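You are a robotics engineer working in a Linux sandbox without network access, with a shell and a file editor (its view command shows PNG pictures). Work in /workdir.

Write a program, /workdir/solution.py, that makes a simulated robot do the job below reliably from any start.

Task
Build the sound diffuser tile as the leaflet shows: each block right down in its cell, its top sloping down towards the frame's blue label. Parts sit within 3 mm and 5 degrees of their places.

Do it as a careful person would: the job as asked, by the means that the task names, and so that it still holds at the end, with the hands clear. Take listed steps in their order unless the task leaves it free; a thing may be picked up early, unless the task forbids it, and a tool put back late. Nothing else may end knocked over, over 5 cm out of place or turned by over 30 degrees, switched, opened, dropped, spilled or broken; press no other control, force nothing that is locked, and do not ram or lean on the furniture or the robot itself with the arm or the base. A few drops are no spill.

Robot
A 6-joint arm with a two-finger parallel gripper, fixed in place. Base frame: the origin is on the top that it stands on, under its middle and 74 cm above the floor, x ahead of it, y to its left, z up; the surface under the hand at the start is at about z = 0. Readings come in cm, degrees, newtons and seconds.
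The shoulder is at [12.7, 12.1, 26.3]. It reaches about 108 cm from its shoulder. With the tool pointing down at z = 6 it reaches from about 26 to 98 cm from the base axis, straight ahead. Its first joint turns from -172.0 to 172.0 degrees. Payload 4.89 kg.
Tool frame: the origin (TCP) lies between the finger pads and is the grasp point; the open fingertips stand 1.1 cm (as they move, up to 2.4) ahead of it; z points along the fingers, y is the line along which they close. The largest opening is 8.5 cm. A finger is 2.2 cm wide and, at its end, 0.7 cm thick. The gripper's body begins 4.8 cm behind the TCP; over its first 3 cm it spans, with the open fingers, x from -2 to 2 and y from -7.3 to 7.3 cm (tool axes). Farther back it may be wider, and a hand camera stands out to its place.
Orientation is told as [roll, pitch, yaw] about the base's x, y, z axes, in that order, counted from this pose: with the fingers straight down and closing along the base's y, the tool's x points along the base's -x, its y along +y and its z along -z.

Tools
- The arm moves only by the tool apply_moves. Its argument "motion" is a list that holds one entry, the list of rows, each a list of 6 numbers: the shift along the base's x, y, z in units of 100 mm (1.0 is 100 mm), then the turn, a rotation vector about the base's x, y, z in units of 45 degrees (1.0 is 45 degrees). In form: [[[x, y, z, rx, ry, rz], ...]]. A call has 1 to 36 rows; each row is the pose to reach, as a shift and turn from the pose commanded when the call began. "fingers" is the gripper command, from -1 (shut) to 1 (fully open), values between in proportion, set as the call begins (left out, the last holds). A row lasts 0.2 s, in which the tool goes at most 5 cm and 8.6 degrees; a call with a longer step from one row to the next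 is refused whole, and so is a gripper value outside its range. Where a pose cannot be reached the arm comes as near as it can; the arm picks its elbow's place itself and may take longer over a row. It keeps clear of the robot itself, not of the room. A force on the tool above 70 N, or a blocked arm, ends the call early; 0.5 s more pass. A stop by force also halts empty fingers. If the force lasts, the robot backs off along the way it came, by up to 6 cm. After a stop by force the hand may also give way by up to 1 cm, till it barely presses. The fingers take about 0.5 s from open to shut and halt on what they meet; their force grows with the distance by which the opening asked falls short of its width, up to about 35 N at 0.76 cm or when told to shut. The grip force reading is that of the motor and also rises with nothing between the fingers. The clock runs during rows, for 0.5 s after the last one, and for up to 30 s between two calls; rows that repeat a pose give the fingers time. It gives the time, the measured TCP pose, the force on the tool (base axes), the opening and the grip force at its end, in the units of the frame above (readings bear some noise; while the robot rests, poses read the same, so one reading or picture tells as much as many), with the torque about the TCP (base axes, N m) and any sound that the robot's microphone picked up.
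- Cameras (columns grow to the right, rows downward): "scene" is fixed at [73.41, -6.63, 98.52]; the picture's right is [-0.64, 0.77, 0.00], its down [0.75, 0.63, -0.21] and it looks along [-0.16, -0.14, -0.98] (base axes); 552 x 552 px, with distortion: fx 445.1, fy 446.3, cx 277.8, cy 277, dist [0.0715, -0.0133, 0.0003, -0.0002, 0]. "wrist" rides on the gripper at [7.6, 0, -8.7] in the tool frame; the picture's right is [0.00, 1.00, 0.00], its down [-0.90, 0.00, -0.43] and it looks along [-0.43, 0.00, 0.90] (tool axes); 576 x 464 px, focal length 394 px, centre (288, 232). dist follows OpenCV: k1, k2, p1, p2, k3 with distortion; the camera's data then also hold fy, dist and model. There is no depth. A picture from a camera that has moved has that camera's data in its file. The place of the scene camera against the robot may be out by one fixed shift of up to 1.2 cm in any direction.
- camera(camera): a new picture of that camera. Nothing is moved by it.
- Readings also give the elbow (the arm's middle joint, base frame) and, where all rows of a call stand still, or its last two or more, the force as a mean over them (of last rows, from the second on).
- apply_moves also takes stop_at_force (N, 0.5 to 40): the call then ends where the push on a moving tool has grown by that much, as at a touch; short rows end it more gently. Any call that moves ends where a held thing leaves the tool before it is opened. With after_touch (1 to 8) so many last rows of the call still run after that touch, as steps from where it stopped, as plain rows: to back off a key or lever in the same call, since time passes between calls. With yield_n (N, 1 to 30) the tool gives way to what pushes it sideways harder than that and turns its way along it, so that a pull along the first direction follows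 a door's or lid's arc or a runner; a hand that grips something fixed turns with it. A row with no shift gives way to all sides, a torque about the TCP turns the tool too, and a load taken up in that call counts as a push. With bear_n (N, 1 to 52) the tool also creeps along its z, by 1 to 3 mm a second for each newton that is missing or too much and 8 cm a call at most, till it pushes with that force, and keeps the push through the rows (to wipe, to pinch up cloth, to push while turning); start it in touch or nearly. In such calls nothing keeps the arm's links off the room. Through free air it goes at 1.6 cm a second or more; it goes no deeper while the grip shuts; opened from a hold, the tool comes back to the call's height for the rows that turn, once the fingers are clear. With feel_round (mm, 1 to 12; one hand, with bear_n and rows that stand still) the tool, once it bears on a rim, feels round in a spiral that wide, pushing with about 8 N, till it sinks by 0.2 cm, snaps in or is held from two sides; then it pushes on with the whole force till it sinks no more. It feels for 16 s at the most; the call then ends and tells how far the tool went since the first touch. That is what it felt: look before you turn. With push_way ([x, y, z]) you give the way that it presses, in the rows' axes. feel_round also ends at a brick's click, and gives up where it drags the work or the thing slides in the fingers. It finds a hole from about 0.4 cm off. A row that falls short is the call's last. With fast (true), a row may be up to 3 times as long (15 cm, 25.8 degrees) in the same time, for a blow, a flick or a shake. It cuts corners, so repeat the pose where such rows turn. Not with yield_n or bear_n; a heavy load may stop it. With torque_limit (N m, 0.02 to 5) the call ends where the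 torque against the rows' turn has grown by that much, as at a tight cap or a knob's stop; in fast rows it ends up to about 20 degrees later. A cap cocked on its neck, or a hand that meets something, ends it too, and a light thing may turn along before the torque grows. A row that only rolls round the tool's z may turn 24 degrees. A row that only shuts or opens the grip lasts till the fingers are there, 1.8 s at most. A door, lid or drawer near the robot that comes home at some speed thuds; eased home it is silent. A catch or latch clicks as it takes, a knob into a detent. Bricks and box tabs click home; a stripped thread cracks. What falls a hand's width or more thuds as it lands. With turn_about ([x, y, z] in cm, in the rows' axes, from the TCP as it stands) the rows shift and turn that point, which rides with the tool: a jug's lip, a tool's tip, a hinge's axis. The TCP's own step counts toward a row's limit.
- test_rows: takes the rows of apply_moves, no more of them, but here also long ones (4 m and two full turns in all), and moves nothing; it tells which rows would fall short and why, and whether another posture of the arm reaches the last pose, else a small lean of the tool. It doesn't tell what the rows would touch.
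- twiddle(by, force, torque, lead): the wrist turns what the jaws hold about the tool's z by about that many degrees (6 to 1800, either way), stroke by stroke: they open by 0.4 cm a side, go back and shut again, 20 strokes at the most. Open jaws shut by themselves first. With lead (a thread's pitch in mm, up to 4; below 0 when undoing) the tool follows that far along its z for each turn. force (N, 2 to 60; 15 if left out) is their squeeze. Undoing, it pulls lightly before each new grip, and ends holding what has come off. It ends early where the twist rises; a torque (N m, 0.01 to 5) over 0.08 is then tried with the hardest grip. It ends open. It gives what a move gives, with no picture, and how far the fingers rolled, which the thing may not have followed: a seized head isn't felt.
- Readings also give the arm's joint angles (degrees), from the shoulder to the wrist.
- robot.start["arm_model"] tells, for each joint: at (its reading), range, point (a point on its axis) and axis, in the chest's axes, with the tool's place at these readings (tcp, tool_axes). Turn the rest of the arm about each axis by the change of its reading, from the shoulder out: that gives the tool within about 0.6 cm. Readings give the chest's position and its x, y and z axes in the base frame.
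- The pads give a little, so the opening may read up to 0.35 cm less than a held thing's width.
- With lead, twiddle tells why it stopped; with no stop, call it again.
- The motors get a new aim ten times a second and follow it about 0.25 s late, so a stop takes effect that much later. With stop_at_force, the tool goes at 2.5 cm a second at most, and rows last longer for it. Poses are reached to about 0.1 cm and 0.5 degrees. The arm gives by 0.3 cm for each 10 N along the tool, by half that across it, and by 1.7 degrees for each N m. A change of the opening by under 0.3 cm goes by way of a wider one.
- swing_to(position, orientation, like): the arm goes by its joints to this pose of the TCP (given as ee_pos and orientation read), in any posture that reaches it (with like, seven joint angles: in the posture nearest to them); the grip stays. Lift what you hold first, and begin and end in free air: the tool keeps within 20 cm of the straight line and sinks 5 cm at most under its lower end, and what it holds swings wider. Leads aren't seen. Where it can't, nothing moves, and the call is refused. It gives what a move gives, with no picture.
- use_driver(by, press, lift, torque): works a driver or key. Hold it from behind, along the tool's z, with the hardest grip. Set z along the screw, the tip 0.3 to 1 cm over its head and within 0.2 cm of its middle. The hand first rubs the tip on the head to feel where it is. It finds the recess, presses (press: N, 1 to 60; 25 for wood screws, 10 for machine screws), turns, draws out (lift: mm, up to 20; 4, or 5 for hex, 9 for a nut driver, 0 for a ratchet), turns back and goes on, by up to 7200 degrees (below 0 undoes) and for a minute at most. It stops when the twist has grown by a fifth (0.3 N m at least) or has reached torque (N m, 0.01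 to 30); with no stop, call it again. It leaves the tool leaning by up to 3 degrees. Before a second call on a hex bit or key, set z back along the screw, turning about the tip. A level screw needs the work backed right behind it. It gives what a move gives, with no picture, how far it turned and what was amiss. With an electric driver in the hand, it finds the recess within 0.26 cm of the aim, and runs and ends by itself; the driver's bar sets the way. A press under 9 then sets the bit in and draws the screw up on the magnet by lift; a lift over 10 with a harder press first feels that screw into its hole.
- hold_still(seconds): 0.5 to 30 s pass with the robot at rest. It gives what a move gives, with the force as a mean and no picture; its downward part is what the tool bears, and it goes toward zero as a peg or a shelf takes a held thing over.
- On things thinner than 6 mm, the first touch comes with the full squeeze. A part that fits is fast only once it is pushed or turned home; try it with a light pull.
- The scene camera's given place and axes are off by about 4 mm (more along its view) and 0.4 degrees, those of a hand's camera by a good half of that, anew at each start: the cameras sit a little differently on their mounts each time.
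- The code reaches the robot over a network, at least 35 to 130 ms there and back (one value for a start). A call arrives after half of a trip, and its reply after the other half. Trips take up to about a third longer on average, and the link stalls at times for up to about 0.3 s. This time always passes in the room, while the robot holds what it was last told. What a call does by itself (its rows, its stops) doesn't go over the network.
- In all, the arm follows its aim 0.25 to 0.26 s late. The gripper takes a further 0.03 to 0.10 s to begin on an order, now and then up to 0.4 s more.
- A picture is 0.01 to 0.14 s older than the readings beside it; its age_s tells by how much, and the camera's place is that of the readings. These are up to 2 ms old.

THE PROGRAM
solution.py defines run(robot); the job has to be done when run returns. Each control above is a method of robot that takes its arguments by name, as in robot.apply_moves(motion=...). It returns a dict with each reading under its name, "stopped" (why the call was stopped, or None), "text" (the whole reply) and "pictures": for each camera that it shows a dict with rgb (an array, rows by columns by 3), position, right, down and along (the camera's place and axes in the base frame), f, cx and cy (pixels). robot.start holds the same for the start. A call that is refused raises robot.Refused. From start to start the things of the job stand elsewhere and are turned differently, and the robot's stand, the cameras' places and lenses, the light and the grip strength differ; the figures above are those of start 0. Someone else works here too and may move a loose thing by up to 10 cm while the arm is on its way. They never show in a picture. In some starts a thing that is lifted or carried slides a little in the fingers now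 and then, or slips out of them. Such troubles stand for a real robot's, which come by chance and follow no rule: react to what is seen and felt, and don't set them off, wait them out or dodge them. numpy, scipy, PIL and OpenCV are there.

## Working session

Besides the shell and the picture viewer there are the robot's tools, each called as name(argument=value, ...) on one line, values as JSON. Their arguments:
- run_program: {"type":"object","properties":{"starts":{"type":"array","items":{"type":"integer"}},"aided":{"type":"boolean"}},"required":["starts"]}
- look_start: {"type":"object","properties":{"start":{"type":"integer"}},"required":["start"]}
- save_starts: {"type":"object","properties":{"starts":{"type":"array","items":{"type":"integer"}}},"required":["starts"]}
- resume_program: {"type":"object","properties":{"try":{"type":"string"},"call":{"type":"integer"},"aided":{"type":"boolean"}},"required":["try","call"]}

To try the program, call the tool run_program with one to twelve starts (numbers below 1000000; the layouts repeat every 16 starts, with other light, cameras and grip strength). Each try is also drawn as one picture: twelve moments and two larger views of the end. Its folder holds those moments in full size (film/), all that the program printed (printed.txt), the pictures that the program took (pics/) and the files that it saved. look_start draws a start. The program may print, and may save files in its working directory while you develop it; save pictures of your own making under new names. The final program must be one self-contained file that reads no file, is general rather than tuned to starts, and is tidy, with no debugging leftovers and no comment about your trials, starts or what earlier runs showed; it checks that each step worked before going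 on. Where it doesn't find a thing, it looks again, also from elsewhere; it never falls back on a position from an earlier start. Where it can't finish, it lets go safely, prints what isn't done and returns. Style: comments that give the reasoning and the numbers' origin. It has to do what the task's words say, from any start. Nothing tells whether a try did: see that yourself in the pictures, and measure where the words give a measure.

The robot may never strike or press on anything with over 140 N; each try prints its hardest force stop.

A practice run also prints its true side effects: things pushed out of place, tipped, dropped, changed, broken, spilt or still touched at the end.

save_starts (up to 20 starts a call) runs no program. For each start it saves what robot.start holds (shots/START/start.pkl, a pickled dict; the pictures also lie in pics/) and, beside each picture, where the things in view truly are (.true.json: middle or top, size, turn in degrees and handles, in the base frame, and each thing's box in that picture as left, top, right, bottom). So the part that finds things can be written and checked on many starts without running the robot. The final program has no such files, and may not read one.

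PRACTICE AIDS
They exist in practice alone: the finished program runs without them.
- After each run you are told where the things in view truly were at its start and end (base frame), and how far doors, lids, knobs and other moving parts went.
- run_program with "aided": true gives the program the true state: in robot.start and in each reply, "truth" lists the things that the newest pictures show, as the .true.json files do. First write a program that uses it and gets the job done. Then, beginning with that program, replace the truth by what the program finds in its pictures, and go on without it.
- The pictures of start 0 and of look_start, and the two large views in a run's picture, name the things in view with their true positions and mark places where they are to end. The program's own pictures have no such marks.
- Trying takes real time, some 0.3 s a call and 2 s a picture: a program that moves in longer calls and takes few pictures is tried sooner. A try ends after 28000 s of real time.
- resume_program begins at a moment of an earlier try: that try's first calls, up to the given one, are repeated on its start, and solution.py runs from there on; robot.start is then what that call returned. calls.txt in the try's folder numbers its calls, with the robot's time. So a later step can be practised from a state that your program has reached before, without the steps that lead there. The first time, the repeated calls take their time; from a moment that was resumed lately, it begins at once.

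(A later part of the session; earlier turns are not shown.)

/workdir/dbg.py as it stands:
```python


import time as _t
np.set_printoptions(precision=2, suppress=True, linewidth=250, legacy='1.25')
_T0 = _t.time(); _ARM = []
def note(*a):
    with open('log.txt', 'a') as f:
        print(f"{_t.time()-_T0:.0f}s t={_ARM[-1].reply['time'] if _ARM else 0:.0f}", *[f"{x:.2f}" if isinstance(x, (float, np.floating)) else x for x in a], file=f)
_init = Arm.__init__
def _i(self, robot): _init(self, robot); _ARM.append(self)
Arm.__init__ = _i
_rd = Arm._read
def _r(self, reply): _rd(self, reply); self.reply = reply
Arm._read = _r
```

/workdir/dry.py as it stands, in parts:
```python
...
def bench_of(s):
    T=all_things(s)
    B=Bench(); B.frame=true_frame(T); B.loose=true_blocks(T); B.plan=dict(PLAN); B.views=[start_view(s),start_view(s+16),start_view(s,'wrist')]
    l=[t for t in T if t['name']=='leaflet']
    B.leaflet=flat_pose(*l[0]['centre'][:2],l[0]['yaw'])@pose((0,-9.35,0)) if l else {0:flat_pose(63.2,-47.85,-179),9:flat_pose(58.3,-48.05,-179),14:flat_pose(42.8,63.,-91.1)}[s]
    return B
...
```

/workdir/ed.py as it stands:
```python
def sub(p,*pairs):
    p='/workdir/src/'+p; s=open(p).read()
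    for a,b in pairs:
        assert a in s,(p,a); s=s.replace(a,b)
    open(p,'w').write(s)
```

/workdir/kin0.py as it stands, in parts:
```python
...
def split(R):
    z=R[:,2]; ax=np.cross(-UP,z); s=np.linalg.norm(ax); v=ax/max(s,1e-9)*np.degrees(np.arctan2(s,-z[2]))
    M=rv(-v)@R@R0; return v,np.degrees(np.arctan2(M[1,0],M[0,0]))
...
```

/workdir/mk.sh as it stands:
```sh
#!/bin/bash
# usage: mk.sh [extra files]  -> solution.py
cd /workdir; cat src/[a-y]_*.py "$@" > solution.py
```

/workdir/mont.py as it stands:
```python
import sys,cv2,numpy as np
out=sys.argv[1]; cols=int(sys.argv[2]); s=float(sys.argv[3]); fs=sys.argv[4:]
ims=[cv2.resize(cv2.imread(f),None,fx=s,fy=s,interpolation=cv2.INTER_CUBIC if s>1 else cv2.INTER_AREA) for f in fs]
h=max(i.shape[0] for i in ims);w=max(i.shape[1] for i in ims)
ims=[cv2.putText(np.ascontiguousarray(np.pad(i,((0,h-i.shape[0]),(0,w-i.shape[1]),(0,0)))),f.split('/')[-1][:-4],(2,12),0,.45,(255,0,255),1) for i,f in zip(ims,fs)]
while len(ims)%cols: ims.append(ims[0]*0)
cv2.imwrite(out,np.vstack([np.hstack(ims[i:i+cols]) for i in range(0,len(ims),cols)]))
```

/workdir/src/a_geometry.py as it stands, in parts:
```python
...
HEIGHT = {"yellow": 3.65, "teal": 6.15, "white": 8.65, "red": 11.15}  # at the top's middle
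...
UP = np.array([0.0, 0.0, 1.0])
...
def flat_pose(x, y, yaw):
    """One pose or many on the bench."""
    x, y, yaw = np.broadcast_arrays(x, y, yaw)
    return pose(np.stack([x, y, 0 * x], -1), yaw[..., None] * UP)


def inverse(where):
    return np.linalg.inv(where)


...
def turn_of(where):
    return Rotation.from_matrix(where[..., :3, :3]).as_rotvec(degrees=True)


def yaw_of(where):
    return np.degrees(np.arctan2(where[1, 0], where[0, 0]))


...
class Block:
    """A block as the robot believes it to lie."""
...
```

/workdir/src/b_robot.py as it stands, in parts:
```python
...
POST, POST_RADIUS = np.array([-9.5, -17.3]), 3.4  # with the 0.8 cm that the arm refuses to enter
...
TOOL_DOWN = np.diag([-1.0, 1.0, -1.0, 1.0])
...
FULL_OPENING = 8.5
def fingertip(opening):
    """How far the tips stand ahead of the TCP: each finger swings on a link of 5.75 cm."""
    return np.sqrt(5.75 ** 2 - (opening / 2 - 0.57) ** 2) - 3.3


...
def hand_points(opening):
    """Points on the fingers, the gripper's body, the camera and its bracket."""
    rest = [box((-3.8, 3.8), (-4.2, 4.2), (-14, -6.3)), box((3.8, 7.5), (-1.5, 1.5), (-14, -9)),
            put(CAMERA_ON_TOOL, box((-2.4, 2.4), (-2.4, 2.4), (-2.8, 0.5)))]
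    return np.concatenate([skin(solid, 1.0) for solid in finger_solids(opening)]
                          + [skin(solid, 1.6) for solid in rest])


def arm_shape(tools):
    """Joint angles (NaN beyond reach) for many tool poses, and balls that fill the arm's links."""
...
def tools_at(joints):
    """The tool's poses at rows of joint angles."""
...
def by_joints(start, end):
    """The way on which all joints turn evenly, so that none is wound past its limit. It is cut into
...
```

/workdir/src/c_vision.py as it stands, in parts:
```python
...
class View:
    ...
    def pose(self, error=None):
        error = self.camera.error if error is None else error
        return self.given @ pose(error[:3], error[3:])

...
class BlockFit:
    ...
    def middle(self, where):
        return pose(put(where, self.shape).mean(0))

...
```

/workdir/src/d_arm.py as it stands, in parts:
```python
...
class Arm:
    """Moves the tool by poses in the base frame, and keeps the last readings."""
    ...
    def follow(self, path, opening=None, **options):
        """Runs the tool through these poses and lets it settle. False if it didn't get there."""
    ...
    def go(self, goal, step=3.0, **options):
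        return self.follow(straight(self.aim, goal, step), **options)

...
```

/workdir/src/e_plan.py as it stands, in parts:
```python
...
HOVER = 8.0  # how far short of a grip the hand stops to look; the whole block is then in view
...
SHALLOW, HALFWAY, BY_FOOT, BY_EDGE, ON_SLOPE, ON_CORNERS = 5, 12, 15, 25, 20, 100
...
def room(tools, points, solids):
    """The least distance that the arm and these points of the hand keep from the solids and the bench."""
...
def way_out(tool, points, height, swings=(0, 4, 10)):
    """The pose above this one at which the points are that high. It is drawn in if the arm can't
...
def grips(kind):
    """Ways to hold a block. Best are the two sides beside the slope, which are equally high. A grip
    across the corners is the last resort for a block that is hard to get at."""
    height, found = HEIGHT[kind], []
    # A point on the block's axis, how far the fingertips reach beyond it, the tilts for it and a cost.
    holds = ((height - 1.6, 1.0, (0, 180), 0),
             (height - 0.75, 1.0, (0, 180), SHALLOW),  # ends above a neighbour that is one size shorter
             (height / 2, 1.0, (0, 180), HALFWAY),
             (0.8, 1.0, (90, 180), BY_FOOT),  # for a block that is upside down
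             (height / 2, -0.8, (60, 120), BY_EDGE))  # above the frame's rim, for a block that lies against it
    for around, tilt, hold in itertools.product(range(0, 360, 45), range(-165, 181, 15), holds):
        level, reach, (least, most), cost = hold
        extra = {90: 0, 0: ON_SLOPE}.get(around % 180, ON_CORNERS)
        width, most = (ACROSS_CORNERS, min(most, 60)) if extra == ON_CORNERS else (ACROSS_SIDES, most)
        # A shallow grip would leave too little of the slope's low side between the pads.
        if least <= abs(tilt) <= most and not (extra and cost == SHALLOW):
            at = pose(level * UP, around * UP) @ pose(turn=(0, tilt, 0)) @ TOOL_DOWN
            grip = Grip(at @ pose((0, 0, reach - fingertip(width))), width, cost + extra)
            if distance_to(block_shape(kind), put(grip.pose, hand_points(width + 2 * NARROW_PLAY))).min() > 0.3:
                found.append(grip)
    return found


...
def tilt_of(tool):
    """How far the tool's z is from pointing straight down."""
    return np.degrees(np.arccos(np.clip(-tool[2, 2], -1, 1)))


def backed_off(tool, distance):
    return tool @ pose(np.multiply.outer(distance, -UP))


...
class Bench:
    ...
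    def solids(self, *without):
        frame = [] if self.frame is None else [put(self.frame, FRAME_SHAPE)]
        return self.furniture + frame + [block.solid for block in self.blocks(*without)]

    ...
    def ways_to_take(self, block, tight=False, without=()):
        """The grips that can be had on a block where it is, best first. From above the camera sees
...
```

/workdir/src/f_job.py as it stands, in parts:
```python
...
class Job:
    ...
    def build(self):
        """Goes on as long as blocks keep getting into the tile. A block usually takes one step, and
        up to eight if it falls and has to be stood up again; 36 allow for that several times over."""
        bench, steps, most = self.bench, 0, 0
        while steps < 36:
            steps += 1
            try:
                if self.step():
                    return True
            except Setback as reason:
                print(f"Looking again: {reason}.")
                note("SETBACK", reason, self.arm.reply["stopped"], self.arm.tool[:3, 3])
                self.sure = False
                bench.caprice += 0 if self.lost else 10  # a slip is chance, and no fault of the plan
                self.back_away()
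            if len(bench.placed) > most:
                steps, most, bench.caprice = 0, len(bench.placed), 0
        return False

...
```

```bash
cd /workdir && for s in 50 54 57; do echo == $s; grep -n -B4 -A4 "SETBACK the frame\|pull" runs/027_start$s/log.txt | grep -v "   cand" | cut -c1-190; done
```

```text
== 50
71-207s t=155 examine yellow 0.79 0.96 0.04 1.17 1.00 0.00
72-214s t=165 before closing 0.92 0.03 [ 0.11 -0.01  0.06]
73-227s t=177 SETBACK the arm was stopped on its way stopped in row 11: the held thing left the tool; the commanded pose is now the measured one [ 58.16 -37.56  19.18]
74-243s t=196 frame 0.49 [-0.02 -0.03] 1.76
75:243s t=196 SETBACK the frame is not where it was None [ 89.18 -18.44  43.76]
76-259s t=212 frame 0.76 [-0.28  0.04] 0.64
77-259s t=212 cameras [ 0.12  0.02 -0.26  0.28 -0.33  0.42] [ 0.77 -0.29 -1.14  0.01  0.13  0.22]
== 54
23-60s t=45 survey [] 19 [('r', 41.4, -31.2, 5.6, 171, 1.0), ('t', 88.7, -10.5, 3.1, -115, 1.0), ('t', 46.9, -23.3, 3.1, 83, 1.0), ('y', 74.7, -14.5, 1.8, -94, 1.0), ('y', 37.9, -20.5, 1.8, 
24:60s t=45 pull 0.90 8.00
25-70s t=61 frame 0.90 [ 0.17 -0.03] 0.10
26-75s t=66 frame 0.05 [-0.03  0.11] 0.18
27:75s t=66 SETBACK the frame is not where it was None [ 69.67 -24.05   4.04]
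28-90s t=82 frame 0.86 [-0.47 -0.18] 0.55
29-91s t=82 cameras [ 0.15 -0.04  0.18  0.17 -0.15  0.19] [-0.4  -0.56 -0.21  0.2  -0.01 -0.  ]
--
44-97s t=82 survey [] 13 [('r', 100.9, -38.6, 5.6, 34, 1.0), ('r', 41.5, -31.3, 5.6, 171, 1.0), ('t', 62.2, -14.7, 3.1, 9, 1.0), ('t', 46.9, -23.4, 3.1, 83, 1.0), ('t', 88.7, -10.6, 3.1, -11
45:101s t=82 pull 5.90 16.00
46-109s t=95 frame 0.88 [ 0.18 -0.04] 0.17
47-113s t=100 frame 0.84 [-0.02  0.04] 0.00
48-123s t=108 frame 0.86 [-0.1   0.09] 0.10
49-131s t=113 examine yellow 0.74 0.93 0.25 0.96 1.00 0.00
== 57
21-50s t=40 survey [] 19 [('r', 90.9, -37.2, 5.6, -172, 1.0), ('r', 41.5, -43.0, 5.6, 144, 1.0), ('t', 44.3, -22.7, 3.1, 131, 1.0), ('t', 41.9, -33.4, 3.1, 90, 1.0), ('t', 85.3, -24.3, 3.1, 
22:54s t=40 pull 4.40 16.00
23-65s t=54 frame 0.79 [ 0.11 -0.04] 0.05
24-70s t=60 frame 0.11 [-0.03 -0.14] 0.21
25:70s t=60 SETBACK the frame is not where it was None [ 61.13 -28.93   4.  ]
26-86s t=76 frame 0.92 [-0.16  0.19] 0.64
27-86s t=76 cameras [-0.01 -0.31 -0.32 -0.06 -0.44 -0.09] [ 0.2   0.34 -0.27 -0.   -0.03  0.12]
```

```bash
cd /workdir && cat > t40.py <<'EOF'
exec(open('dry.py').read().split("if __name__")[0])
B=bench_of(3)
print([(b.kind,b.middle.round(1),round(yaw_of(b.pose))) for b in B.loose])
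def desc(g,where):
    t=where@g.pose
    return f"cost{g.cost} w{g.width} tilt{tilt_of(t):.0f} z={t[:3,2].round(2)} y={t[:3,1].round(2)} at {t[:3,3].round(1)} j={arm_shape(t[None])[0][0].round(0)}"
for where in (flat_pose(-10.1,-27.3,17),flat_pose(-13.2,-25.3,14)):
    b=Block('white',where); B.loose=[x for x in B.loose if x.kind=='red']+[b]
    for tight in (False,True):
        print(where[:2,3],tight)
        for g in B.ways_to_take(b,tight): print('  ',desc(g,where))
EOF
python t40.py
```

```text
[('yellow', array([ 32.7, -41.3,   1.8]), -113), ('yellow', array([ 10.4, -30.5,   1.8]), 104), ('teal', array([ 24.1, -31.8,   3.1]), -51), ('teal', array([ 42.3, -65.6,   3.1]), 0), ('teal', array([  4. , -35. ,   3.1]), 58), ('white', array([ 27.3, -65.9,   4.3]), 134), ('white', array([-10.1, -27.3,   4.3]), 17), ('white', array([ 31.8, -71.9,   4.3]), 36), ('red', array([ -6.7, -44.8,   5.6]), 108), ('red', array([ 32.3, -80.8,   5.6]), -38)]
[-10.1 -27.3] False
   cost100 w6.3 tilt60 z=[-0.76  0.41 -0.5 ] y=[0.47 0.88 0.  ] at [ -9.5 -27.6   7.5] j=[-106.   33.  143.  157.  148.  -67.]
   cost112 w6.3 tilt60 z=[-0.76  0.41 -0.5 ] y=[0.47 0.88 0.  ] at [ -9.5 -27.6   4.7] j=[-106.   39.  143.  162.  148.  -67.]
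   cost100 w6.3 tilt60 z=[-0.76  0.41 -0.5 ] y=[-0.47 -0.88  0.  ] at [ -9.5 -27.6   7.5] j=[-106.   33.  143.  157.  148.  113.]
   cost125 w6.3 tilt60 z=[-0.76  0.41 -0.5 ] y=[0.47 0.88 0.  ] at [ -8.1 -28.4   5.6] j=[-104.   36.  141.  154.  147.  -63.]
   cost125 w6.3 tilt60 z=[-0.76  0.41 -0.5 ] y=[-0.47 -0.88  0.  ] at [ -8.1 -28.4   5.6] j=[-104.   36.  141.  154.  147.  117.]
[-10.1 -27.3] True
   cost100 w6.3 tilt60 z=[-0.76  0.41 -0.5 ] y=[0.47 0.88 0.  ] at [ -9.5 -27.6   7.5] j=[-106.   33.  143.  157.  148.  -67.]
   cost112 w6.3 tilt60 z=[-0.76  0.41 -0.5 ] y=[0.47 0.88 0.  ] at [ -9.5 -27.6   4.7] j=[-106.   39.  143.  162.  148.  -67.]
   cost100 w6.3 tilt60 z=[-0.76  0.41 -0.5 ] y=[-0.47 -0.88  0.  ] at [ -9.5 -27.6   7.5] j=[-106.   33.  143.  157.  148.  113.]
   cost125 w6.3 tilt60 z=[-0.76  0.41 -0.5 ] y=[0.47 0.88 0.  ] at [ -8.1 -28.4   5.6] j=[-104.   36.  141.  154.  147.  -63.]
   cost125 w6.3 tilt60 z=[-0.76  0.41 -0.5 ] y=[-0.47 -0.88  0.  ] at [ -8.1 -28.4   5.6] j=[-104.   36.  141.  154.  147.  117.]
[-13.2 -25.3] False
[-13.2 -25.3] True
```

```bash
cd /workdir && cat > t41.py <<'EOF'
exec(open('dry.py').read().split("if __name__")[0])
B=bench_of(3)
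B.loose=[x for x in B.loose if x.kind=='red']
h=HEIGHT['white']
for x,y in ((-10.1,-27.3),(-13.2,-25.3),(-13,-30),(-16,-28),(-8,-26),(-5,-26),(-18,-33)):
    print(x,y)
    for tilt in range(0,91,15):
        row=''
        for az in range(90,241,5):
            ok=0
            for level in (h-1.6,h/2):
              for flip in (0,180):
                t=pose((x,y,level),(az+180)*UP)@pose(turn=(0,tilt,0))@TOOL_DOWN@pose((0,0,1-fingertip(4.5)),(0,0,flip))
                empty=backed_off(t,np.linspace(0,HOVER,5))
                if room(empty,hand_points(7.3),B.solids())>0.15: ok=1
            row+='#' if ok else '.'
        print('  ',f'{tilt:2d}',row)
EOF
python t41.py
```

```text
-10.1 -27.3
    0 ...............................
   15 ...............................
   30 ...............................
   45 ...............................
   60 .........######................
   75 .........#####.................
   90 ...............................
-13.2 -25.3
    0 ...............................
   15 ...............................
   30 ...............................
   45 ...............................
   60 ...............................
   75 ...............................
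   90 ...............................
-13 -30
    0 ...............................
   15 ...............................
   30 ...............................
   45 ...............................
   60 ...........####................
   75 ...............................
   90 ...............................
-16 -28
    0 ...............................
   15 ...............................
   30 ...............................
   45 ...............................
   60 ...............................
   75 ...............................
   90 ...............................
-8 -26
    0 ...............................
   15 ...............................
   30 ...............................
   45 ...............................
   60 .......###.....................
   75 .......####....................
   90 ...............................
-5 -26
    0 ...............................
   15 ...............................
   30 ...............................
   45 .......##......................
   60 .....#####.....................
   75 .....######....................
   90 ...............................
-18 -33
    0 ...............................
   15 ...............................
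   30 ...............................
   45 ...............................
   60 ...............................
   75 ...............................
   90 ...............................
```

```bash
cd /workdir && cat ed.py && python - <<'EOF'
from ed import sub
sub('e_plan.py',
('''        # A shallow grip would leave too little of the slope's low side between the pads.
        if least <= abs(tilt) <= most and not (extra and cost == SHALLOW):
''','''        # A shallow grip would leave too little of the slope's low side between the pads, and pads
        # that end short of the corners would squeeze the block away.
        insecure = (extra and cost == SHALLOW) or (extra == ON_CORNERS and reach < 0)
        if least <= abs(tilt) <= most and not insecure:
'''))
sub('f_job.py',('''note("SETBACK", reason, self.arm.reply["stopped"], self.arm.tool[:3, 3])''','''note("SETBACK", reason, self.arm.reply["stopped"], self.arm.tool[:3, 3], self.arm.reply["text"].replace("\\n", " | ") if "stopped on" in str(reason) and not self.arm.reply["stopped"] else "")'''))
EOF
python dry.py 3 && ./mk.sh dbg.py
```

```text
def sub(p,*pairs):
    p='/workdir/src/'+p; s=open(p).read()
    for a,b in pairs:
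        assert a in s,(p,a); s=s.replace(a,b)
    open(p,'w').write(s)
3 10 y Y>/15 y t/15 t t w w W>#100/60 w r R>/45 r 10 5.2s
```

run_program(starts=[67,83,99,115])

```text
start 67: the program ran to its end; ended at 561 s after 252 calls; force stops 0; side effects: none; picture: runs/028_start67/film.png
truly, at the start (base frame, cm): diffuser frame middle [14.2, -57.0, 1.3], turned 137.0 degrees; short diffuser block middle [32.7, -41.3, 2.3], turned -113.0 degrees; short diffuser block middle [10.4, -30.5, 2.3], turned 104.0 degrees; medium diffuser block middle [24.1, -31.8, 3.5], turned -51.0 degrees; medium diffuser block middle [42.3, -65.6, 3.5], turned 0.0 degrees; tall diffuser block middle [27.3, -65.9, 4.8], turned 134.0 degrees; tall diffuser block middle [-10.1, -27.3, 4.8], turned 17.0 degrees; tall diffuser block middle [31.8, -71.9, 4.8], turned 36.0 degrees; tallest diffuser block middle [-6.7, -44.8, 6.0], turned 108.0 degrees; tallest diffuser block middle [32.3, -80.8, 6.0], turned -38.0 degrees; leaflet middle [-2.2, -71.5, 20.3], turned 135.0 degrees
truly, at the end (base frame, cm): diffuser frame middle [14.2, -57.0, 1.3], turned 137.0 degrees; short diffuser block middle [12.6, -62.3, 3.4], turned 137.0 degrees; short diffuser block middle [19.3, -55.2, 3.4], turned 137.0 degrees; medium diffuser block middle [12.4, -55.4, 4.6], turned 137.0 degrees; medium diffuser block middle [22.8, -58.5, 4.6], turned 137.0 degrees; medium diffuser block middle [5.5, -55.6, 4.6], turned 137.0 degrees; tall diffuser block middle [16.2, -65.6, 5.9], turned 137.0 degrees; tall diffuser block middle [8.9, -52.0, 5.9], turned 137.0 degrees; tall diffuser block middle [15.8, -51.8, 5.9], turned 137.0 degrees; tallest diffuser block middle [16.0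, -58.7, 7.1], turned 137.0 degrees; tallest diffuser block middle [9.1, -58.9, 7.1], turned 137.0 degrees; leaflet middle [-2.2, -71.5, 20.3], turned 135.0 degrees
Looking again: the arm was stopped on its way.
The tile is built.

start 83: the program ran to its end; ended at 608 s after 270 calls; force stops 0; side effects: none; picture: runs/028_start83/film.png
truly, at the start (base frame, cm): diffuser frame middle [14.2, -57.0, 1.3], turned 137.0 degrees; short diffuser block middle [32.7, -41.3, 2.3], turned -113.0 degrees; short diffuser block middle [10.4, -30.5, 2.3], turned 104.0 degrees; medium diffuser block middle [24.1, -31.8, 3.5], turned -51.0 degrees; medium diffuser block middle [42.4, -65.6, 3.5], turned 0.0 degrees; medium diffuser block middle [4.0, -34.9, 3.5], turned 58.0 degrees; tall diffuser block middle [27.3, -65.9, 4.8], turned 134.0 degrees; tall diffuser block middle [-10.1, -27.3, 4.8], turned 17.0 degrees; tall diffuser block middle [31.9, -71.9, 4.8], turned 36.0 degrees; tallest diffuser block middle [32.3, -80.8, 6.0], turned -38.0 degrees
truly, at the end (base frame, cm): diffuser frame middle [14.3, -57.0, 1.3], turned 137.0 degrees; short diffuser block middle [12.7, -62.3, 3.4], turned 136.0 degrees; short diffuser block middle [19.4, -55.2, 3.4], turned 137.0 degrees; medium diffuser block middle [12.5, -55.4, 4.6], turned 137.0 degrees; medium diffuser block middle [23.0, -58.5, 4.6], turned 137.0 degrees; medium diffuser block middle [5.6, -55.5, 4.6], turned 137.0 degrees; tall diffuser block middle [16.2, -65.6, 5.9], turned 137.0 degrees; tall diffuser block middle [9.0, -52.0, 5.9], turned 137.0 degrees; tall diffuser block middle [15.9, -51.8, 5.9], turned 136.0 degrees; tallest diffuser block middle [16.1, -58.7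, 7.1], turned 137.0 degrees; tallest diffuser block middle [9.1, -58.9, 7.1], turned 137.0 degrees; leaflet middle [-2.2, -71.5, 20.3], turned 135.0 degrees
Looking again: the arm was stopped on its way.
Looking again: the arm was stopped on its way.
Looking again: there is no clear way.
The tile is built.

start 99: the program ran to its end; ended at 1536 s after 701 calls; force stops 0; side effects: none; picture: runs/028_start99/film.png
truly, at the start (base frame, cm): diffuser frame middle [14.2, -57.0, 1.3], turned 137.0 degrees; short diffuser block middle [32.7, -41.3, 2.3], turned -113.0 degrees; short diffuser block middle [10.4, -30.5, 2.3], turned 104.0 degrees; medium diffuser block middle [24.1, -31.8, 3.5], turned -51.0 degrees; medium diffuser block middle [42.3, -65.6, 3.5], turned 0.0 degrees; tall diffuser block middle [27.3, -65.9, 4.8], turned 134.0 degrees; tall diffuser block middle [-10.1, -27.3, 4.8], turned 17.0 degrees; tall diffuser block middle [31.8, -71.9, 4.8], turned 36.0 degrees; tallest diffuser block middle [-6.7, -44.8, 6.0], turned 108.0 degrees; tallest diffuser block middle [32.3, -80.8, 6.0], turned -38.0 degrees; leaflet middle [-2.2, -71.5, 20.3], turned 135.0 degrees
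truly, at the end (base frame, cm): diffuser frame middle [14.2, -56.8, 1.3], turned 137.0 degrees; short diffuser block middle [12.7, -62.0, 3.4], turned 137.0 degrees; short diffuser block middle [19.4, -54.9, 3.4], turned 137.0 degrees; medium diffuser block middle [5.5, -55.4, 4.6], turned 137.0 degrees; medium diffuser block middle [12.5, -55.1, 4.6], turned 137.0 degrees; medium diffuser block middle [22.9, -58.2, 4.6], turned 137.0 degrees; tall diffuser block middle [16.3, -65.3, 5.9], turned 137.0 degrees; tall diffuser block middle [8.9, -51.8, 5.9], turned 137.0 degrees; tall diffuser block middle [15.8, -51.5, 5.9], turned 137.0 degrees; tallest diffuser block middle [16.0, -58.4, 7.1], turned 137.0 degrees; tallest diffuser block middle [9.2, -58.7, 7.1], turned 137.0 degrees
Looking again: the arm was stopped on its way.
Looking again: the arm was stopped on its way.
Looking again: a block no longer sits right in its cell.
Looking again: no teal block can be gripped.
Looking again: there is no clear way.
Looking again: no teal block can be gripped.
Looking again: no teal block can be gripped.
Looking again: no teal block can be gripped.
Looking again: there is no clear way.
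Looking again: no teal block can be gripped.
Looking again: no teal block can be gripped.
Looking again: no teal block can be gripped.
Looking again: no teal block can be gripped.
Looking again: no teal block can be gripped.
Looking again: no teal block can be gripped.
Looking again: no teal block can be gripped.
Looking again: no teal block can be gripped.
Looking again: no teal block can be gripped.
Looking again: no teal block can be gripped.
Looking again: no teal block can be gripped.
Looking again: no teal block can be gripped.
Not done: the teal block in row 2, column 3 of the map.

start 115: the program ran to its end; ended at 561 s after 252 calls; force stops 0; side effects: none; picture: runs/028_start115/film.png
truly, at the start (base frame, cm): diffuser frame middle [14.2, -57.0, 1.3], turned 137.0 degrees; short diffuser block middle [32.7, -41.3, 2.3], turned -113.0 degrees; short diffuser block middle [10.4, -30.5, 2.3], turned 104.0 degrees; medium diffuser block middle [24.1, -31.8, 3.5], turned -51.0 degrees; medium diffuser block middle [42.3, -65.6, 3.5], turned 0.0 degrees; medium diffuser block middle [4.0, -35.0, 3.5], turned 58.0 degrees; tall diffuser block middle [27.3, -65.9, 4.8], turned 134.0 degrees; tall diffuser block middle [-10.1, -27.3, 4.8], turned 17.0 degrees; tall diffuser block middle [31.8, -71.9, 4.8], turned 36.0 degrees; tallest diffuser block middle [-6.7, -44.8, 6.0], turned 108.0 degrees; tallest diffuser block middle [32.3, -80.8, 6.0], turned -38.0 degrees
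truly, at the end (base frame, cm): diffuser frame middle [14.4, -56.9, 1.3], turned 137.0 degrees; short diffuser block middle [12.7, -62.1, 3.4], turned 137.0 degrees; short diffuser block middle [19.5, -55.0, 3.4], turned 137.0 degrees; medium diffuser block middle [12.6, -55.2, 4.6], turned 137.0 degrees; medium diffuser block middle [23.1, -58.3, 4.6], turned 137.0 degrees; medium diffuser block middle [5.7, -55.4, 4.6], turned 137.0 degrees; tall diffuser block middle [16.3, -65.4, 5.9], turned 136.0 degrees; tall diffuser block middle [9.1, -51.8, 5.9], turned 137.0 degrees; tall diffuser block middle [16.0, -51.6, 5.9], turned 137.0 degrees; tallest diffuser block middle [16.1, -58.6, 7.1], turned 137.0 degrees; tallest diffuser block middle [9.2, -58.7, 7.1], turned 137.0 degrees; leaflet middle [-2.2, -71.5, 20.3], turned 135.0 degrees
Looking again: the arm was stopped on its way.
The tile is built.
```

```bash
cd /workdir && grep -h "SETBACK the arm\|SETBACK there is no clear" runs/028_start{67,83,115}/log.txt | cut -c1-900; echo; grep -B14 -A30 "no longer" runs/028_start99/log.txt | cut -c1-200
```

```text
29s t=33 SETBACK the arm was stopped on its way None [ 12.03 -32.39  55.83] time: 32.8 | ee_pos: [12.03, -32.39, 55.83] | orientation: [-0.1, -4.1, -135.5] | contact_force: [-0.3, 0.2, 0.4] | ft_torque: [-0.01, -0.01, 0.01] | gripper_width: 8.52 | grasp_force: 0.0 | joint angles: [-101.6, -24.2, 0.0, 92.8, 72.0, 92.3, 33.9] | elbow: [10.09, 16.95, 65.14] | out of reach, approached as far as the arm can: row 12 (row 12: the arm would meet the robot's body; short by 0.7 cm and 0.0 degrees) | joints allow a turn about the tool's z of: [140.0, -200.0] | chest position: [0.01, 0.01, 26.31] | chest axes: [[1.0, 0.0001, 0.0], [-0.0001, 1.0, 0.0], [0.0, 0.0, 1.0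]]
30s t=34 SETBACK the arm was stopped on its way None [ 10.54 -33.94  55.66] time: 33.6 | ee_pos: [10.54, -33.94, 55.66] | orientation: [-0.2, -4.9, -135.0] | contact_force: [-0.1, 1.1, -0.9] | ft_torque: [0.0, -0.01, 0.02] | gripper_width: 8.52 | grasp_force: 0.0 | joint angles: [-103.3, -22.8, 0.0, 92.5, 73.8, 92.8, 31.6] | elbow: [10.65, 16.08, 65.7] | out of reach, approached as far as the arm can: row 12 (row 12: the arm would meet the robot's body; short by 1.9 cm and 1.0 degrees) | joints allow a turn about the tool's z of: [140.0, -200.0] | chest position: [0.0, -0.0, 26.28] | chest axes: [[1.0, 0.0, 0.0], [0.0, 1.0, 0.0], [0.0, 0.0, 1.0]]
87s t=79 SETBACK the arm was stopped on its way stopped in row 17: the held thing left the tool; the commanded pose is now the measured one [ 14.56 -61.13  19.28] 
119s t=94 SETBACK there is no clear way None [  5.14 -21.28  43.59] 
33s t=39 SETBACK the arm was stopped on its way None [ 11.28 -32.15  56.14] time: 38.7 | ee_pos: [11.28, -32.15, 56.14] | orientation: [-0.4, -4.1, -135.7] | contact_force: [-0.2, 0.5, 0.4] | ft_torque: [0.03, 0.02, 0.0] | gripper_width: 8.54 | grasp_force: 0.1 | joint angles: [-102.8, -24.3, 0.0, 92.3, 71.2, 92.6, 32.8] | elbow: [10.52, 17.06, 65.23] | out of reach, approached as far as the arm can: row 13 (row 13: the arm would meet the robot's body; short by 3.5 cm and 2.0 degrees) | joints allow a turn about the tool's z of: [140.0, -200.0] | chest position: [0.0, -0.0, 26.31] | chest axes: [[1.0, 0.0, 0.0], [0.0, 1.0, 0.0], [0.0, 0.0, 1.0]]

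608s t=565 before closing 0.89 0.02 [-0.03 -0.02  0.02]
616s t=572 hold 0.92 [-0.01  0.01  0.01] 0.14
616s t=572 frame 0.71 [ 0.   -0.04] 0.06
625s t=581   first 0.32 [0.  0.1] [-0.5 -0.3  0.8]
628s t=584   push {} 0.31 [-1.    1.54 10.25]
650s t=600   push {'feel_round': 4} 0.23 [-0.37  0.25  6.84]
650s t=600 in (1, 1) 0.23 [-0.37  0.25  6.84]
653s t=604 frame 0.68 [0.04 0.07] 0.15
653s t=604 seat (1, 1) 0.87 0.87 (0.9333895, 0.8414855) [ 0.02 -0.03 -0.  ] 0.48
659s t=610 frame 0.77 [ 0.02 -0.03] 0.03
659s t=610 seat (0, 1) 0.76 0.76 (0.025987167, 0.5061553) [ 0.    0.   -0.07] 0.52
660s t=610 seat (2, 1) 0.72 0.72 (0.62816256, 0.8475379) [-0.01 -0.05  0.05] 0.85
660s t=610 seat (0, 3) 0.86 0.86 (0.78408754, 0.5430126) [ 0.    0.   -0.01] 0.54
661s t=610 seat (1, 2) 0.78 0.71 (0.6199501, 0.65225595) [-0.   -2.49  2.86] 179.51
661s t=610 SETBACK a block no longer sits right in its cell None [ 12.77 -58.29  25.7 ] 
674s t=626 frame 0.72 [ 0.01 -0.29] 0.58
674s t=626 cameras [-0.01  0.11  0.08  0.03  0.22 -0.06] [ 0.08  0.36 -0.65 -0.23  0.01  0.23]
675s t=626 survey ['teal'] 12 []
693s t=647 frame 0.72 [0.3  0.17] 0.05
693s t=647 cameras [-0.01  0.11  0.08  0.03  0.22 -0.06] [-0.04  0.05 -0.85 -0.4   0.07  0.2 ]
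694s t=647 survey ['teal'] 9 []
706s t=659 frame 0.71 [0.3  0.05] 0.39
707s t=659 cameras [-0.01  0.11  0.08  0.03  0.22 -0.06] [ 0.02 -0.02 -0.84 -0.44  0.04  0.19]
714s t=659    cand teal True [ 12.14 -55.77   3.07] 1.00 0.67 (0.8262189, 0.25618854)
715s t=659 survey [] 7 [('t', 12.1, -55.8, 3.1, -125, 1.0)]
721s t=659 SETBACK no teal block can be gripped None [  6.36 -23.75  40.01] 
740s t=685 frame 0.74 [-0.1  -0.26] 0.23
740s t=685 cameras [-0.01  0.11  0.08  0.03  0.22 -0.06] [-0.13  0.17 -0.78 -0.3   0.13  0.16]
741s t=685 survey ['teal'] 17 []
753s t=696 frame 0.75 [0.39 0.02] 2.04
754s t=696 cameras [-0.01  0.11  0.08  0.03  0.22 -0.06] [-0.14  0.05 -0.82 -0.37  0.12  0.12]
758s t=696    cand teal True [ 13.02 -55.53   4.76] -0.09 0.56 (0.5958045, 0.24738851)
758s t=696 survey ['teal'] 11 []
758s t=696 SETBACK there is no clear way None [  6.65 -44.    52.84] 
776s t=716 frame 0.73 [ 0.08 -0.21] 0.85
777s t=716 cameras [-0.01  0.11  0.08  0.03  0.22 -0.06] [ 0.25  0.04 -0.78 -0.34 -0.09  0.03]
779s t=716    cand teal True [ 11.96 -55.6    3.08] 1.00 0.75 (0.7191812, 0.56852394)
782s t=716    cand teal True [ 12.35 -55.24   3.07] 1.00 0.23 (0.46409923, 0.09538492)
782s t=716 survey [] 11 [('t', 12.0, -55.6, 3.1, -45, 1.0)]
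786s t=716 SETBACK no teal block can be gripped None [ 30.26 -60.54  43.5 ] 
809s t=741 frame 0.63 [0.13 0.12] 0.27
810s t=741 cameras [-0.01  0.11  0.08  0.03  0.22 -0.06] [ 0.06  0.14 -0.86 -0.36  0.03  0.11]
810s t=741 survey ['teal'] 17 []
824s t=753 frame 0.66 [0.22 0.12] 0.04
824s t=753 cameras [-0.01  0.11  0.08  0.03  0.22 -0.06] [-0.07  0.01 -0.89 -0.41  0.09  0.27]
```

```bash
cd /workdir && cat > t42.py <<'EOF'
exec(open('dev.py').read())
for j in ([-101.6,-24.2,92.8,72,92.3,33.9],[-103.3,-22.8,92.5,73.8,92.8,31.6],[-102.8,-24.3,92.3,71.2,92.6,32.8]):
    t=tools_at(np.array([j],float)); _,b,r=arm_shape(t)
    d=np.linalg.norm(b[0,:,:2]-POST,axis=1)-r
    k=np.argsort(d)[:4]; print(t[0,:3,3],[(int(i),b[0,i].round(1),d[i].round(1)) for i in k])
EOF
python t42.py; python mont.py v/a.png 3 1 start0/pics/000_scene.png shots/1/pics/000_scene.png shots/3/pics/000_scene.png; ls start0/pics; cat shots/3/pics/000_scene.json
```

```text
[ 12.04 -32.37  55.82] [(25, array([  0.9, -16.8,  78.8]), np.float64(5.8)), (26, array([  0.8, -20.5,  80.2]), np.float64(6.2)), (24, array([  0.9, -13.2,  77.4]), np.float64(6.6)), (20, array([  2.9, -18.8,  79.4]), np.float64(8.2))]
[ 10.53 -33.95  55.68] [(25, array([  0.1, -17.9,  78.5]), np.float64(5.0)), (24, array([  0.3, -14.2,  77.2]), np.float64(5.7)), (26, array([ -0.1, -21.5,  79.8]), np.float64(5.7)), (20, array([  2. , -19.9,  79.1]), np.float64(7.6))]
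[ 11.31 -32.17  56.14] [(25, array([  0.6, -16.5,  79.1]), np.float64(5.5)), (26, array([  0.4, -20.2,  80.5]), np.float64(5.7)), (24, array([  0.7, -12.9,  77.7]), np.float64(6.5)), (20, array([  2.5, -18.5,  79.7]), np.float64(7.9))]
000_scene.json
000_scene.png
000_wrist.json
000_wrist.png
{"position": [48.85, -24.93, 96.16], "right": [-0.6227, 0.7824, 0.0], "down": [0.7098, 0.5649, -0.4209], "along": [-0.3293, -0.2621, -0.9071], "f": 568.1, "cx": 277.8, "cy": 277.0, "fy": 569.7, "dist": [0.0715, -0.0133, 0.0003, -0.0002, 0], "model": "radial", "age_s": 0.09}
```

View /workdir/v/a.png

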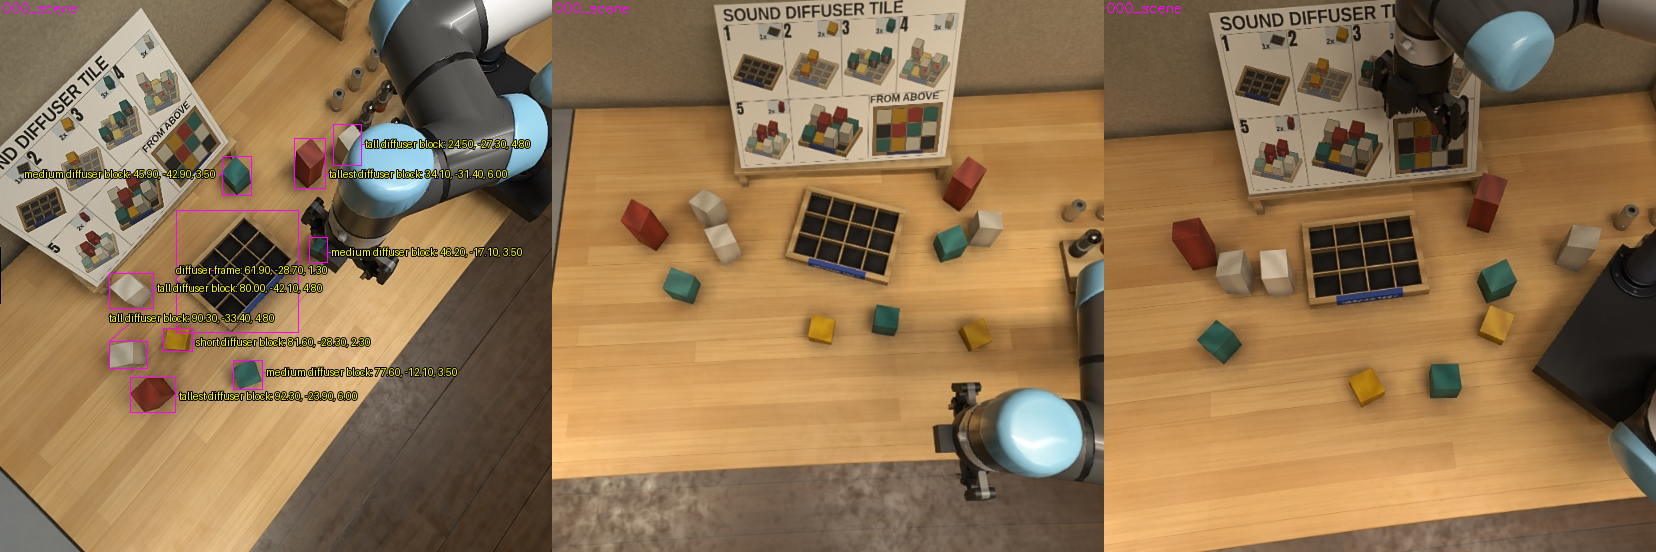

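```bash
cd /workdir && cat > probe2.py <<'EOF'

def run(robot):
    import re
    arm=Arm(robot)
    arm.go(way_out(arm.aim, hand_points(8.5), 38), opening=FULL_OPENING)
    look=tools_at(np.array([[-80,-24,108,84,90,0]]))[0]
    arm.follow(by_joints(arm.aim,look))
    for lean,bend in ((-24,130),(-24,120),(-24,112),(-24,106),(-24,100),(-24,92),(-24,82),(-24,70),(-20,55),(-10,40),(-5,110),(-5,100),(-5,90),(-5,80),(-5,70),(-5,60),(10,80),(10,70),(10,60),(10,45),(-40,105),(-40,90)):
        J=np.array([[s,lean,bend,lean+bend,90,0] for s in [-80]+list(np.arange(-88,-130,-1.25))],float)
        T=tools_at(J)
        rows=np.hstack([(T-arm.aim)[:,:3,3]/10,turn_of(T@inverse(arm.aim))/45])
        try: r=robot.test_rows(motion=[rows.tolist()])
        except Exception as e: print(lean,bend,'refused',e); continue
        m=re.search(r'row (\d+)',r['text'])
        if m:
            k=int(m.group(1))-1; _,b,rad=arm_shape(T[k:k+1]); d=np.linalg.norm(b[0,:,:2]-POST,axis=1)-rad; i=d.argmin()
            print(lean,bend,'swing',J[k,0],'ball',i,b[0,i].round(1),'gap',d[i].round(1),'top',(b[0,:,2]+rad)[d<10].max().round(0),r['text'][:90].replace('\n',' '))
        else: print(lean,bend,r['text'][:100])
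EOF
./mk.sh dbg.py probe2.py
```

```text
(no output)
```

run_program(starts=[3], aided=true)

```text
start 3: the program ran to its end; ended at 8 s after 24 calls; force stops 0; side effects: none; picture: runs/029_start3/film.png
truly, at the start (base frame, cm): diffuser frame middle [14.2, -57.0, 1.3], turned 137.0 degrees; short diffuser block middle [32.7, -41.3, 2.3], turned -113.0 degrees; short diffuser block middle [10.4, -30.5, 2.3], turned 104.0 degrees; medium diffuser block middle [24.1, -31.8, 3.5], turned -51.0 degrees; medium diffuser block middle [42.3, -65.6, 3.5], turned 0.0 degrees; medium diffuser block middle [4.0, -35.0, 3.5], turned 58.0 degrees; tall diffuser block middle [27.3, -65.9, 4.8], turned 134.0 degrees; tall diffuser block middle [-10.1, -27.3, 4.8], turned 17.0 degrees; tall diffuser block middle [31.8, -71.9, 4.8], turned 36.0 degrees; tallest diffuser block middle [-6.7, -44.8, 6.0], turned 108.0 degrees; tallest diffuser block middle [32.3, -80.8, 6.0], turned -38.0 degrees; leaflet middle [-2.2, -71.5, 20.3], turned 135.0 degrees
truly, at the end (base frame, cm): diffuser frame middle [14.2, -57.0, 1.3], turned 137.0 degrees; short diffuser block middle [32.7, -41.3, 2.3], turned -113.0 degrees; short diffuser block middle [10.4, -30.5, 2.3], turned 104.0 degrees; medium diffuser block middle [24.1, -31.8, 3.5], turned -51.0 degrees; medium diffuser block middle [42.3, -65.6, 3.5], turned 0.0 degrees; medium diffuser block middle [4.0, -35.0, 3.5], turned 58.0 degrees; tall diffuser block middle [27.3, -65.9, 4.8], turned 134.0 degrees; tall diffuser block middle [-10.1, -27.3, 4.8], turned 17.0 degrees; tall diffuser block middle [31.8, -71.9, 4.8], turned 36.0 degrees; tallest diffuser block middle [-6.7, -44.8, 6.0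], turned 108.0 degrees; tallest diffuser block middle [32.3, -80.8, 6.0], turned -38.0 degrees
 26, 27, 28, 29, 30, 31, 32, 33, 34, 35 (
-24 106 swing -109.25 ball 25 [ -2.1 -18.2  70.4] gap 2.8 top 76.0 would fall short: row 19, 20, 21, 22, 23, 24, 25, 26, 27, 28, 29, 30, 31, 32, 33, 34, 35 (
-24 100 swing -109.25 ball 25 [ -1.9 -17.5  74.2] gap 3.0 top 80.0 would fall short: row 19, 20, 21, 22, 23, 24, 25, 26, 27, 28, 29, 30, 31, 32, 33, 34, 35 (
-24 92 swing -101.75 ball 25 [  0.8 -16.8  79.2] gap 5.7 top 85.0 would fall short: row 13, 14, 15, 16, 17, 18, 19, 20, 21, 22, 23, 24, 25, 26, 27, 28, 29, 
-24 82 swing -100.5 ball 26 [  1.8 -17.3  87.1] gap 6.7 top 92.0 would fall short: row 12, 13, 14, 15, 16, 17, 18, 19, 20, 21, 22, 23, 24, 25, 26, 27, 28, 
-24 70 every row is in reach
-20 55 every row is in reach
-10 40 swing -123.0 ball 26 [ -2.1 -10.6 104. ] gap 5.4 top 109.0 would fall short: row 30, 31, 32, 33, 34, 35 (row 30: the arm would meet the robot's body;
-5 110 swing -114.25 ball 24 [ -7.9 -25.4  59.9] gap 3.6 top 68.0 would fall short: row 23, 24, 25, 26, 27, 28, 29, 30, 31, 32, 33, 34, 35 (row 23: the arm 
-5 100 swing -115.5 ball 16 [ -2.5 -19.4  66.5] gap 3.1 top 72.0 would fall short: row 24, 25, 26, 27, 28, 29, 30, 31, 32, 33, 34, 35 (row 24: the arm woul
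-5 90 swing -115.5 ball 16 [ -2.5 -19.4  70.8] gap 3.1 top 77.0 would fall short: row 24, 25, 26, 27, 28, 29, 30, 31, 32, 33, 34, 35 (row 24: the arm woul
-5 80 swing -114.25 ball 24 [ -7.9 -25.4  77.4] gap 3.6 top 84.0 would fall short: row 23, 24, 25, 26, 27, 28, 29, 30, 31, 32, 33, 34, 35 (row 23: the arm 
-5 70 swing -96.75 ball 24 [  0.6 -26.4  82.9] gap 9.0 top 87.0 would fall short: row 9, 10, 11, 12, 13, 14, 15, 16, 17, 18, 19, 20, 21, 22, 23, 24, 25, 2
-5 60 swing -91.75 ball 24 [  3.  -23.8  88. ] gap 9.5 top 93.0 would fall short: row 5, 6, 7, 8, 9, 10, 11, 12, 13, 14, 15, 16, 17, 18, 19, 20, 21, 22, 2
10 80 swing -115.5 ball 23 [ -1.5 -15.7  68.2] gap 3.0 top 73.0 would fall short: row 24, 25, 26, 27, 28, 29, 30, 31, 32, 33, 34, 35 (row 24: the arm woul
10 70 swing -115.5 ball 23 [ -1.4 -15.5  69.9] gap 3.1 top 77.0 would fall short: row 24, 25, 26, 27, 28, 29, 30, 31, 32, 33, 34, 35 (row 24: the arm woul
10 60 swing -115.5 ball 13 [ -2.3 -19.1  73. ] gap 3.2 top 82.0 would fall short: row 24, 25, 26, 27, 28, 29, 30, 31, 32, 33, 34, 35 (row 24: the arm woul
10 45 swing -111.75 ball 14 [ -1.5 -20.7  78.4] gap 4.5 top 92.0 would fall short: row 21, 22, 23, 24, 25, 26, 27, 28, 29, 30, 31, 32, 33, 34, 35 (row 21: 
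-40 105 every row is in reach
-40 90 every row is in reach
```

```bash
cd /workdir && cat > t43.py <<'EOF'
import glob,re
import numpy as np
rows=[]
for f in sorted(glob.glob('runs/02[278]_*/log.txt')):
    L=open(f).read().splitlines()
    for i,l in enumerate(L):
        m=re.search(r'seat \((\d), (\d)\) (\S+) (\S+) \((\S+), (\S+)\) \[([^\]]*)\] (\S+)',l)
        if m:
            final=(' seat ' in L[i-1]) or (i+1<len(L) and ' seat ' in L[i+1] and L[i+1].split()[1]==l.split()[1])
            rows.append((final,f[5:-8],m.group(1)+m.group(2),float(m.group(3)),float(m.group(4)),float(m.group(5)),float(m.group(6)),np.linalg.norm(np.array(m.group(7).split(),float)),float(m.group(8))))
for final in (False,True):
    R=[r for r in rows if r[0]==final]; print('final',final,len(R))
    for key,name in ((lambda r:r[4],'quality'),(lambda r:-r[7],'gap'),(lambda r:-r[8],'angle')):
        print(name)
        for r in sorted(R,key=key)[:7]: print('  ',r[1:7],round(r[7],2),r[8])
EOF
python t43.py
```

```text
final False 197
quality
   ('027_start58', '21', 0.76, 0.76, 0.64927375, 1.0) 0.05 0.72
   ('027_start53', '01', 0.79, 0.79, 0.91017735, 1.0) 0.05 0.66
   ('027_start58', '01', 0.8, 0.8, 0.7386027, 1.0) 0.13 1.01
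   ('022_start43', '02', 0.81, 0.81, 0.8612991, 1.0) 0.08 0.24
   ('028_start115', '02', 0.81, 0.81, 0.8823145, 1.0) 0.12 0.77
   ('022_start45', '11', 0.82, 0.82, 0.7829442, 1.0) 0.01 0.21
   ('027_start60', '11', 0.82, 0.82, 0.77828234, 1.0) 0.01 0.3
gap
   ('027_start53', '21', 0.87, 0.87, 0.9212629, 1.0) 0.19 0.74
   ('028_start67', '03', 0.92, 0.92, 0.9873304, 1.0) 0.18 1.11
   ('022_start46', '11', 0.86, 0.86, 0.9352057, 0.8502958) 0.17 0.36
   ('028_start115', '03', 0.96, 0.82, 0.9794744, 0.99981344) 0.17 2.28
   ('022_start47', '03', 0.85, 0.85, 0.9773752, 1.0) 0.17 0.82
   ('027_start57', '02', 0.83, 0.83, 0.8509162, 0.9960371) 0.16 0.38
   ('028_start115', '20', 0.93, 0.93, 0.9552373, 1.0) 0.15 1.06
angle
   ('028_start115', '03', 0.96, 0.82, 0.9794744, 0.99981344) 0.17 2.28
   ('028_start115', '01', 0.85, 0.85, 0.82325274, 1.0) 0.1 1.44
   ('028_start99', '01', 0.82, 0.82, 0.81942546, 1.0) 0.08 1.41
   ('027_start51', '03', 0.92, 0.92, 0.9833342, 1.0) 0.14 1.38
   ('027_start48', '01', 0.87, 0.87, 0.88241285, 1.0) 0.03 1.36
   ('022_start39', '20', 0.94, 0.94, 0.93777806, 1.0) 0.09 1.26
   ('022_start46', '01', 0.87, 0.87, 0.8622608, 1.0) 0.1 1.19
final True 184
quality
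   ('027_start58', '01', 0.6, 0.6, 0.14091474, 0.50804925) 0.01 0.2
   ('028_start67', '12', 0.63, 0.63, 0.5217451, 0.51377064) 0.03 0.4
   ('028_start115', '12', 0.68, 0.68, 0.5235373, 0.5378226) 0.09 0.47
   ('028_start67', '21', 0.68, 0.68, 0.5919787, 0.8531013) 0.1 0.7
   ('022_start46', '01', 0.7, 0.7, 0.008250502, 0.51420456) 0.03 0.46
   ('022_start33', '01', 0.71, 0.71, 0.15014355, 0.51325756) 0.06 0.25
   ('022_start45', '12', 0.71, 0.71, 0.6211154, 0.58532304) 0.06 0.54
gap
   ('028_start99', '12', 0.78, 0.71, 0.6199501, 0.65225595) 3.79 179.51
   ('027_start54', '01', 0.9, 0.9, 0.9435814, 0.8697917) 0.18 1.05
   ('022_start46', '22', 0.86, 0.86, 0.9901518, 1.0) 0.17 0.34
   ('027_start48', '22', 0.88, 0.88, 0.9966222, 1.0) 0.17 0.52
   ('027_start48', '21', 0.74, 0.74, 0.6844584, 0.84389794) 0.16 0.82
   ('027_start54', '21', 0.92, 0.92, 0.92036295, 0.5089962) 0.14 0.93
   ('022_start40', '21', 0.96, 0.96, 0.9818838, 0.83775747) 0.13 0.47
angle
   ('028_start99', '12', 0.78, 0.71, 0.6199501, 0.65225595) 3.79 179.51
   ('027_start57', '01', 0.87, 0.87, 0.88854015, 0.5828599) 0.03 1.3
   ('027_start54', '02', 0.82, 0.82, 0.8934791, 1.0) 0.08 1.2
   ('022_start36', '01', 0.87, 0.87, 0.87737167, 0.513228) 0.03 1.19
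   ('027_start57', '21', 0.97, 0.97, 0.96389276, 0.58889675) 0.11 1.06
   ('022_start47', '21', 0.71, 0.71, 0.6532735, 0.8702651) 0.05 1.05
   ('027_start54', '01', 0.9, 0.9, 0.9435814, 0.8697917) 0.18 1.05
```

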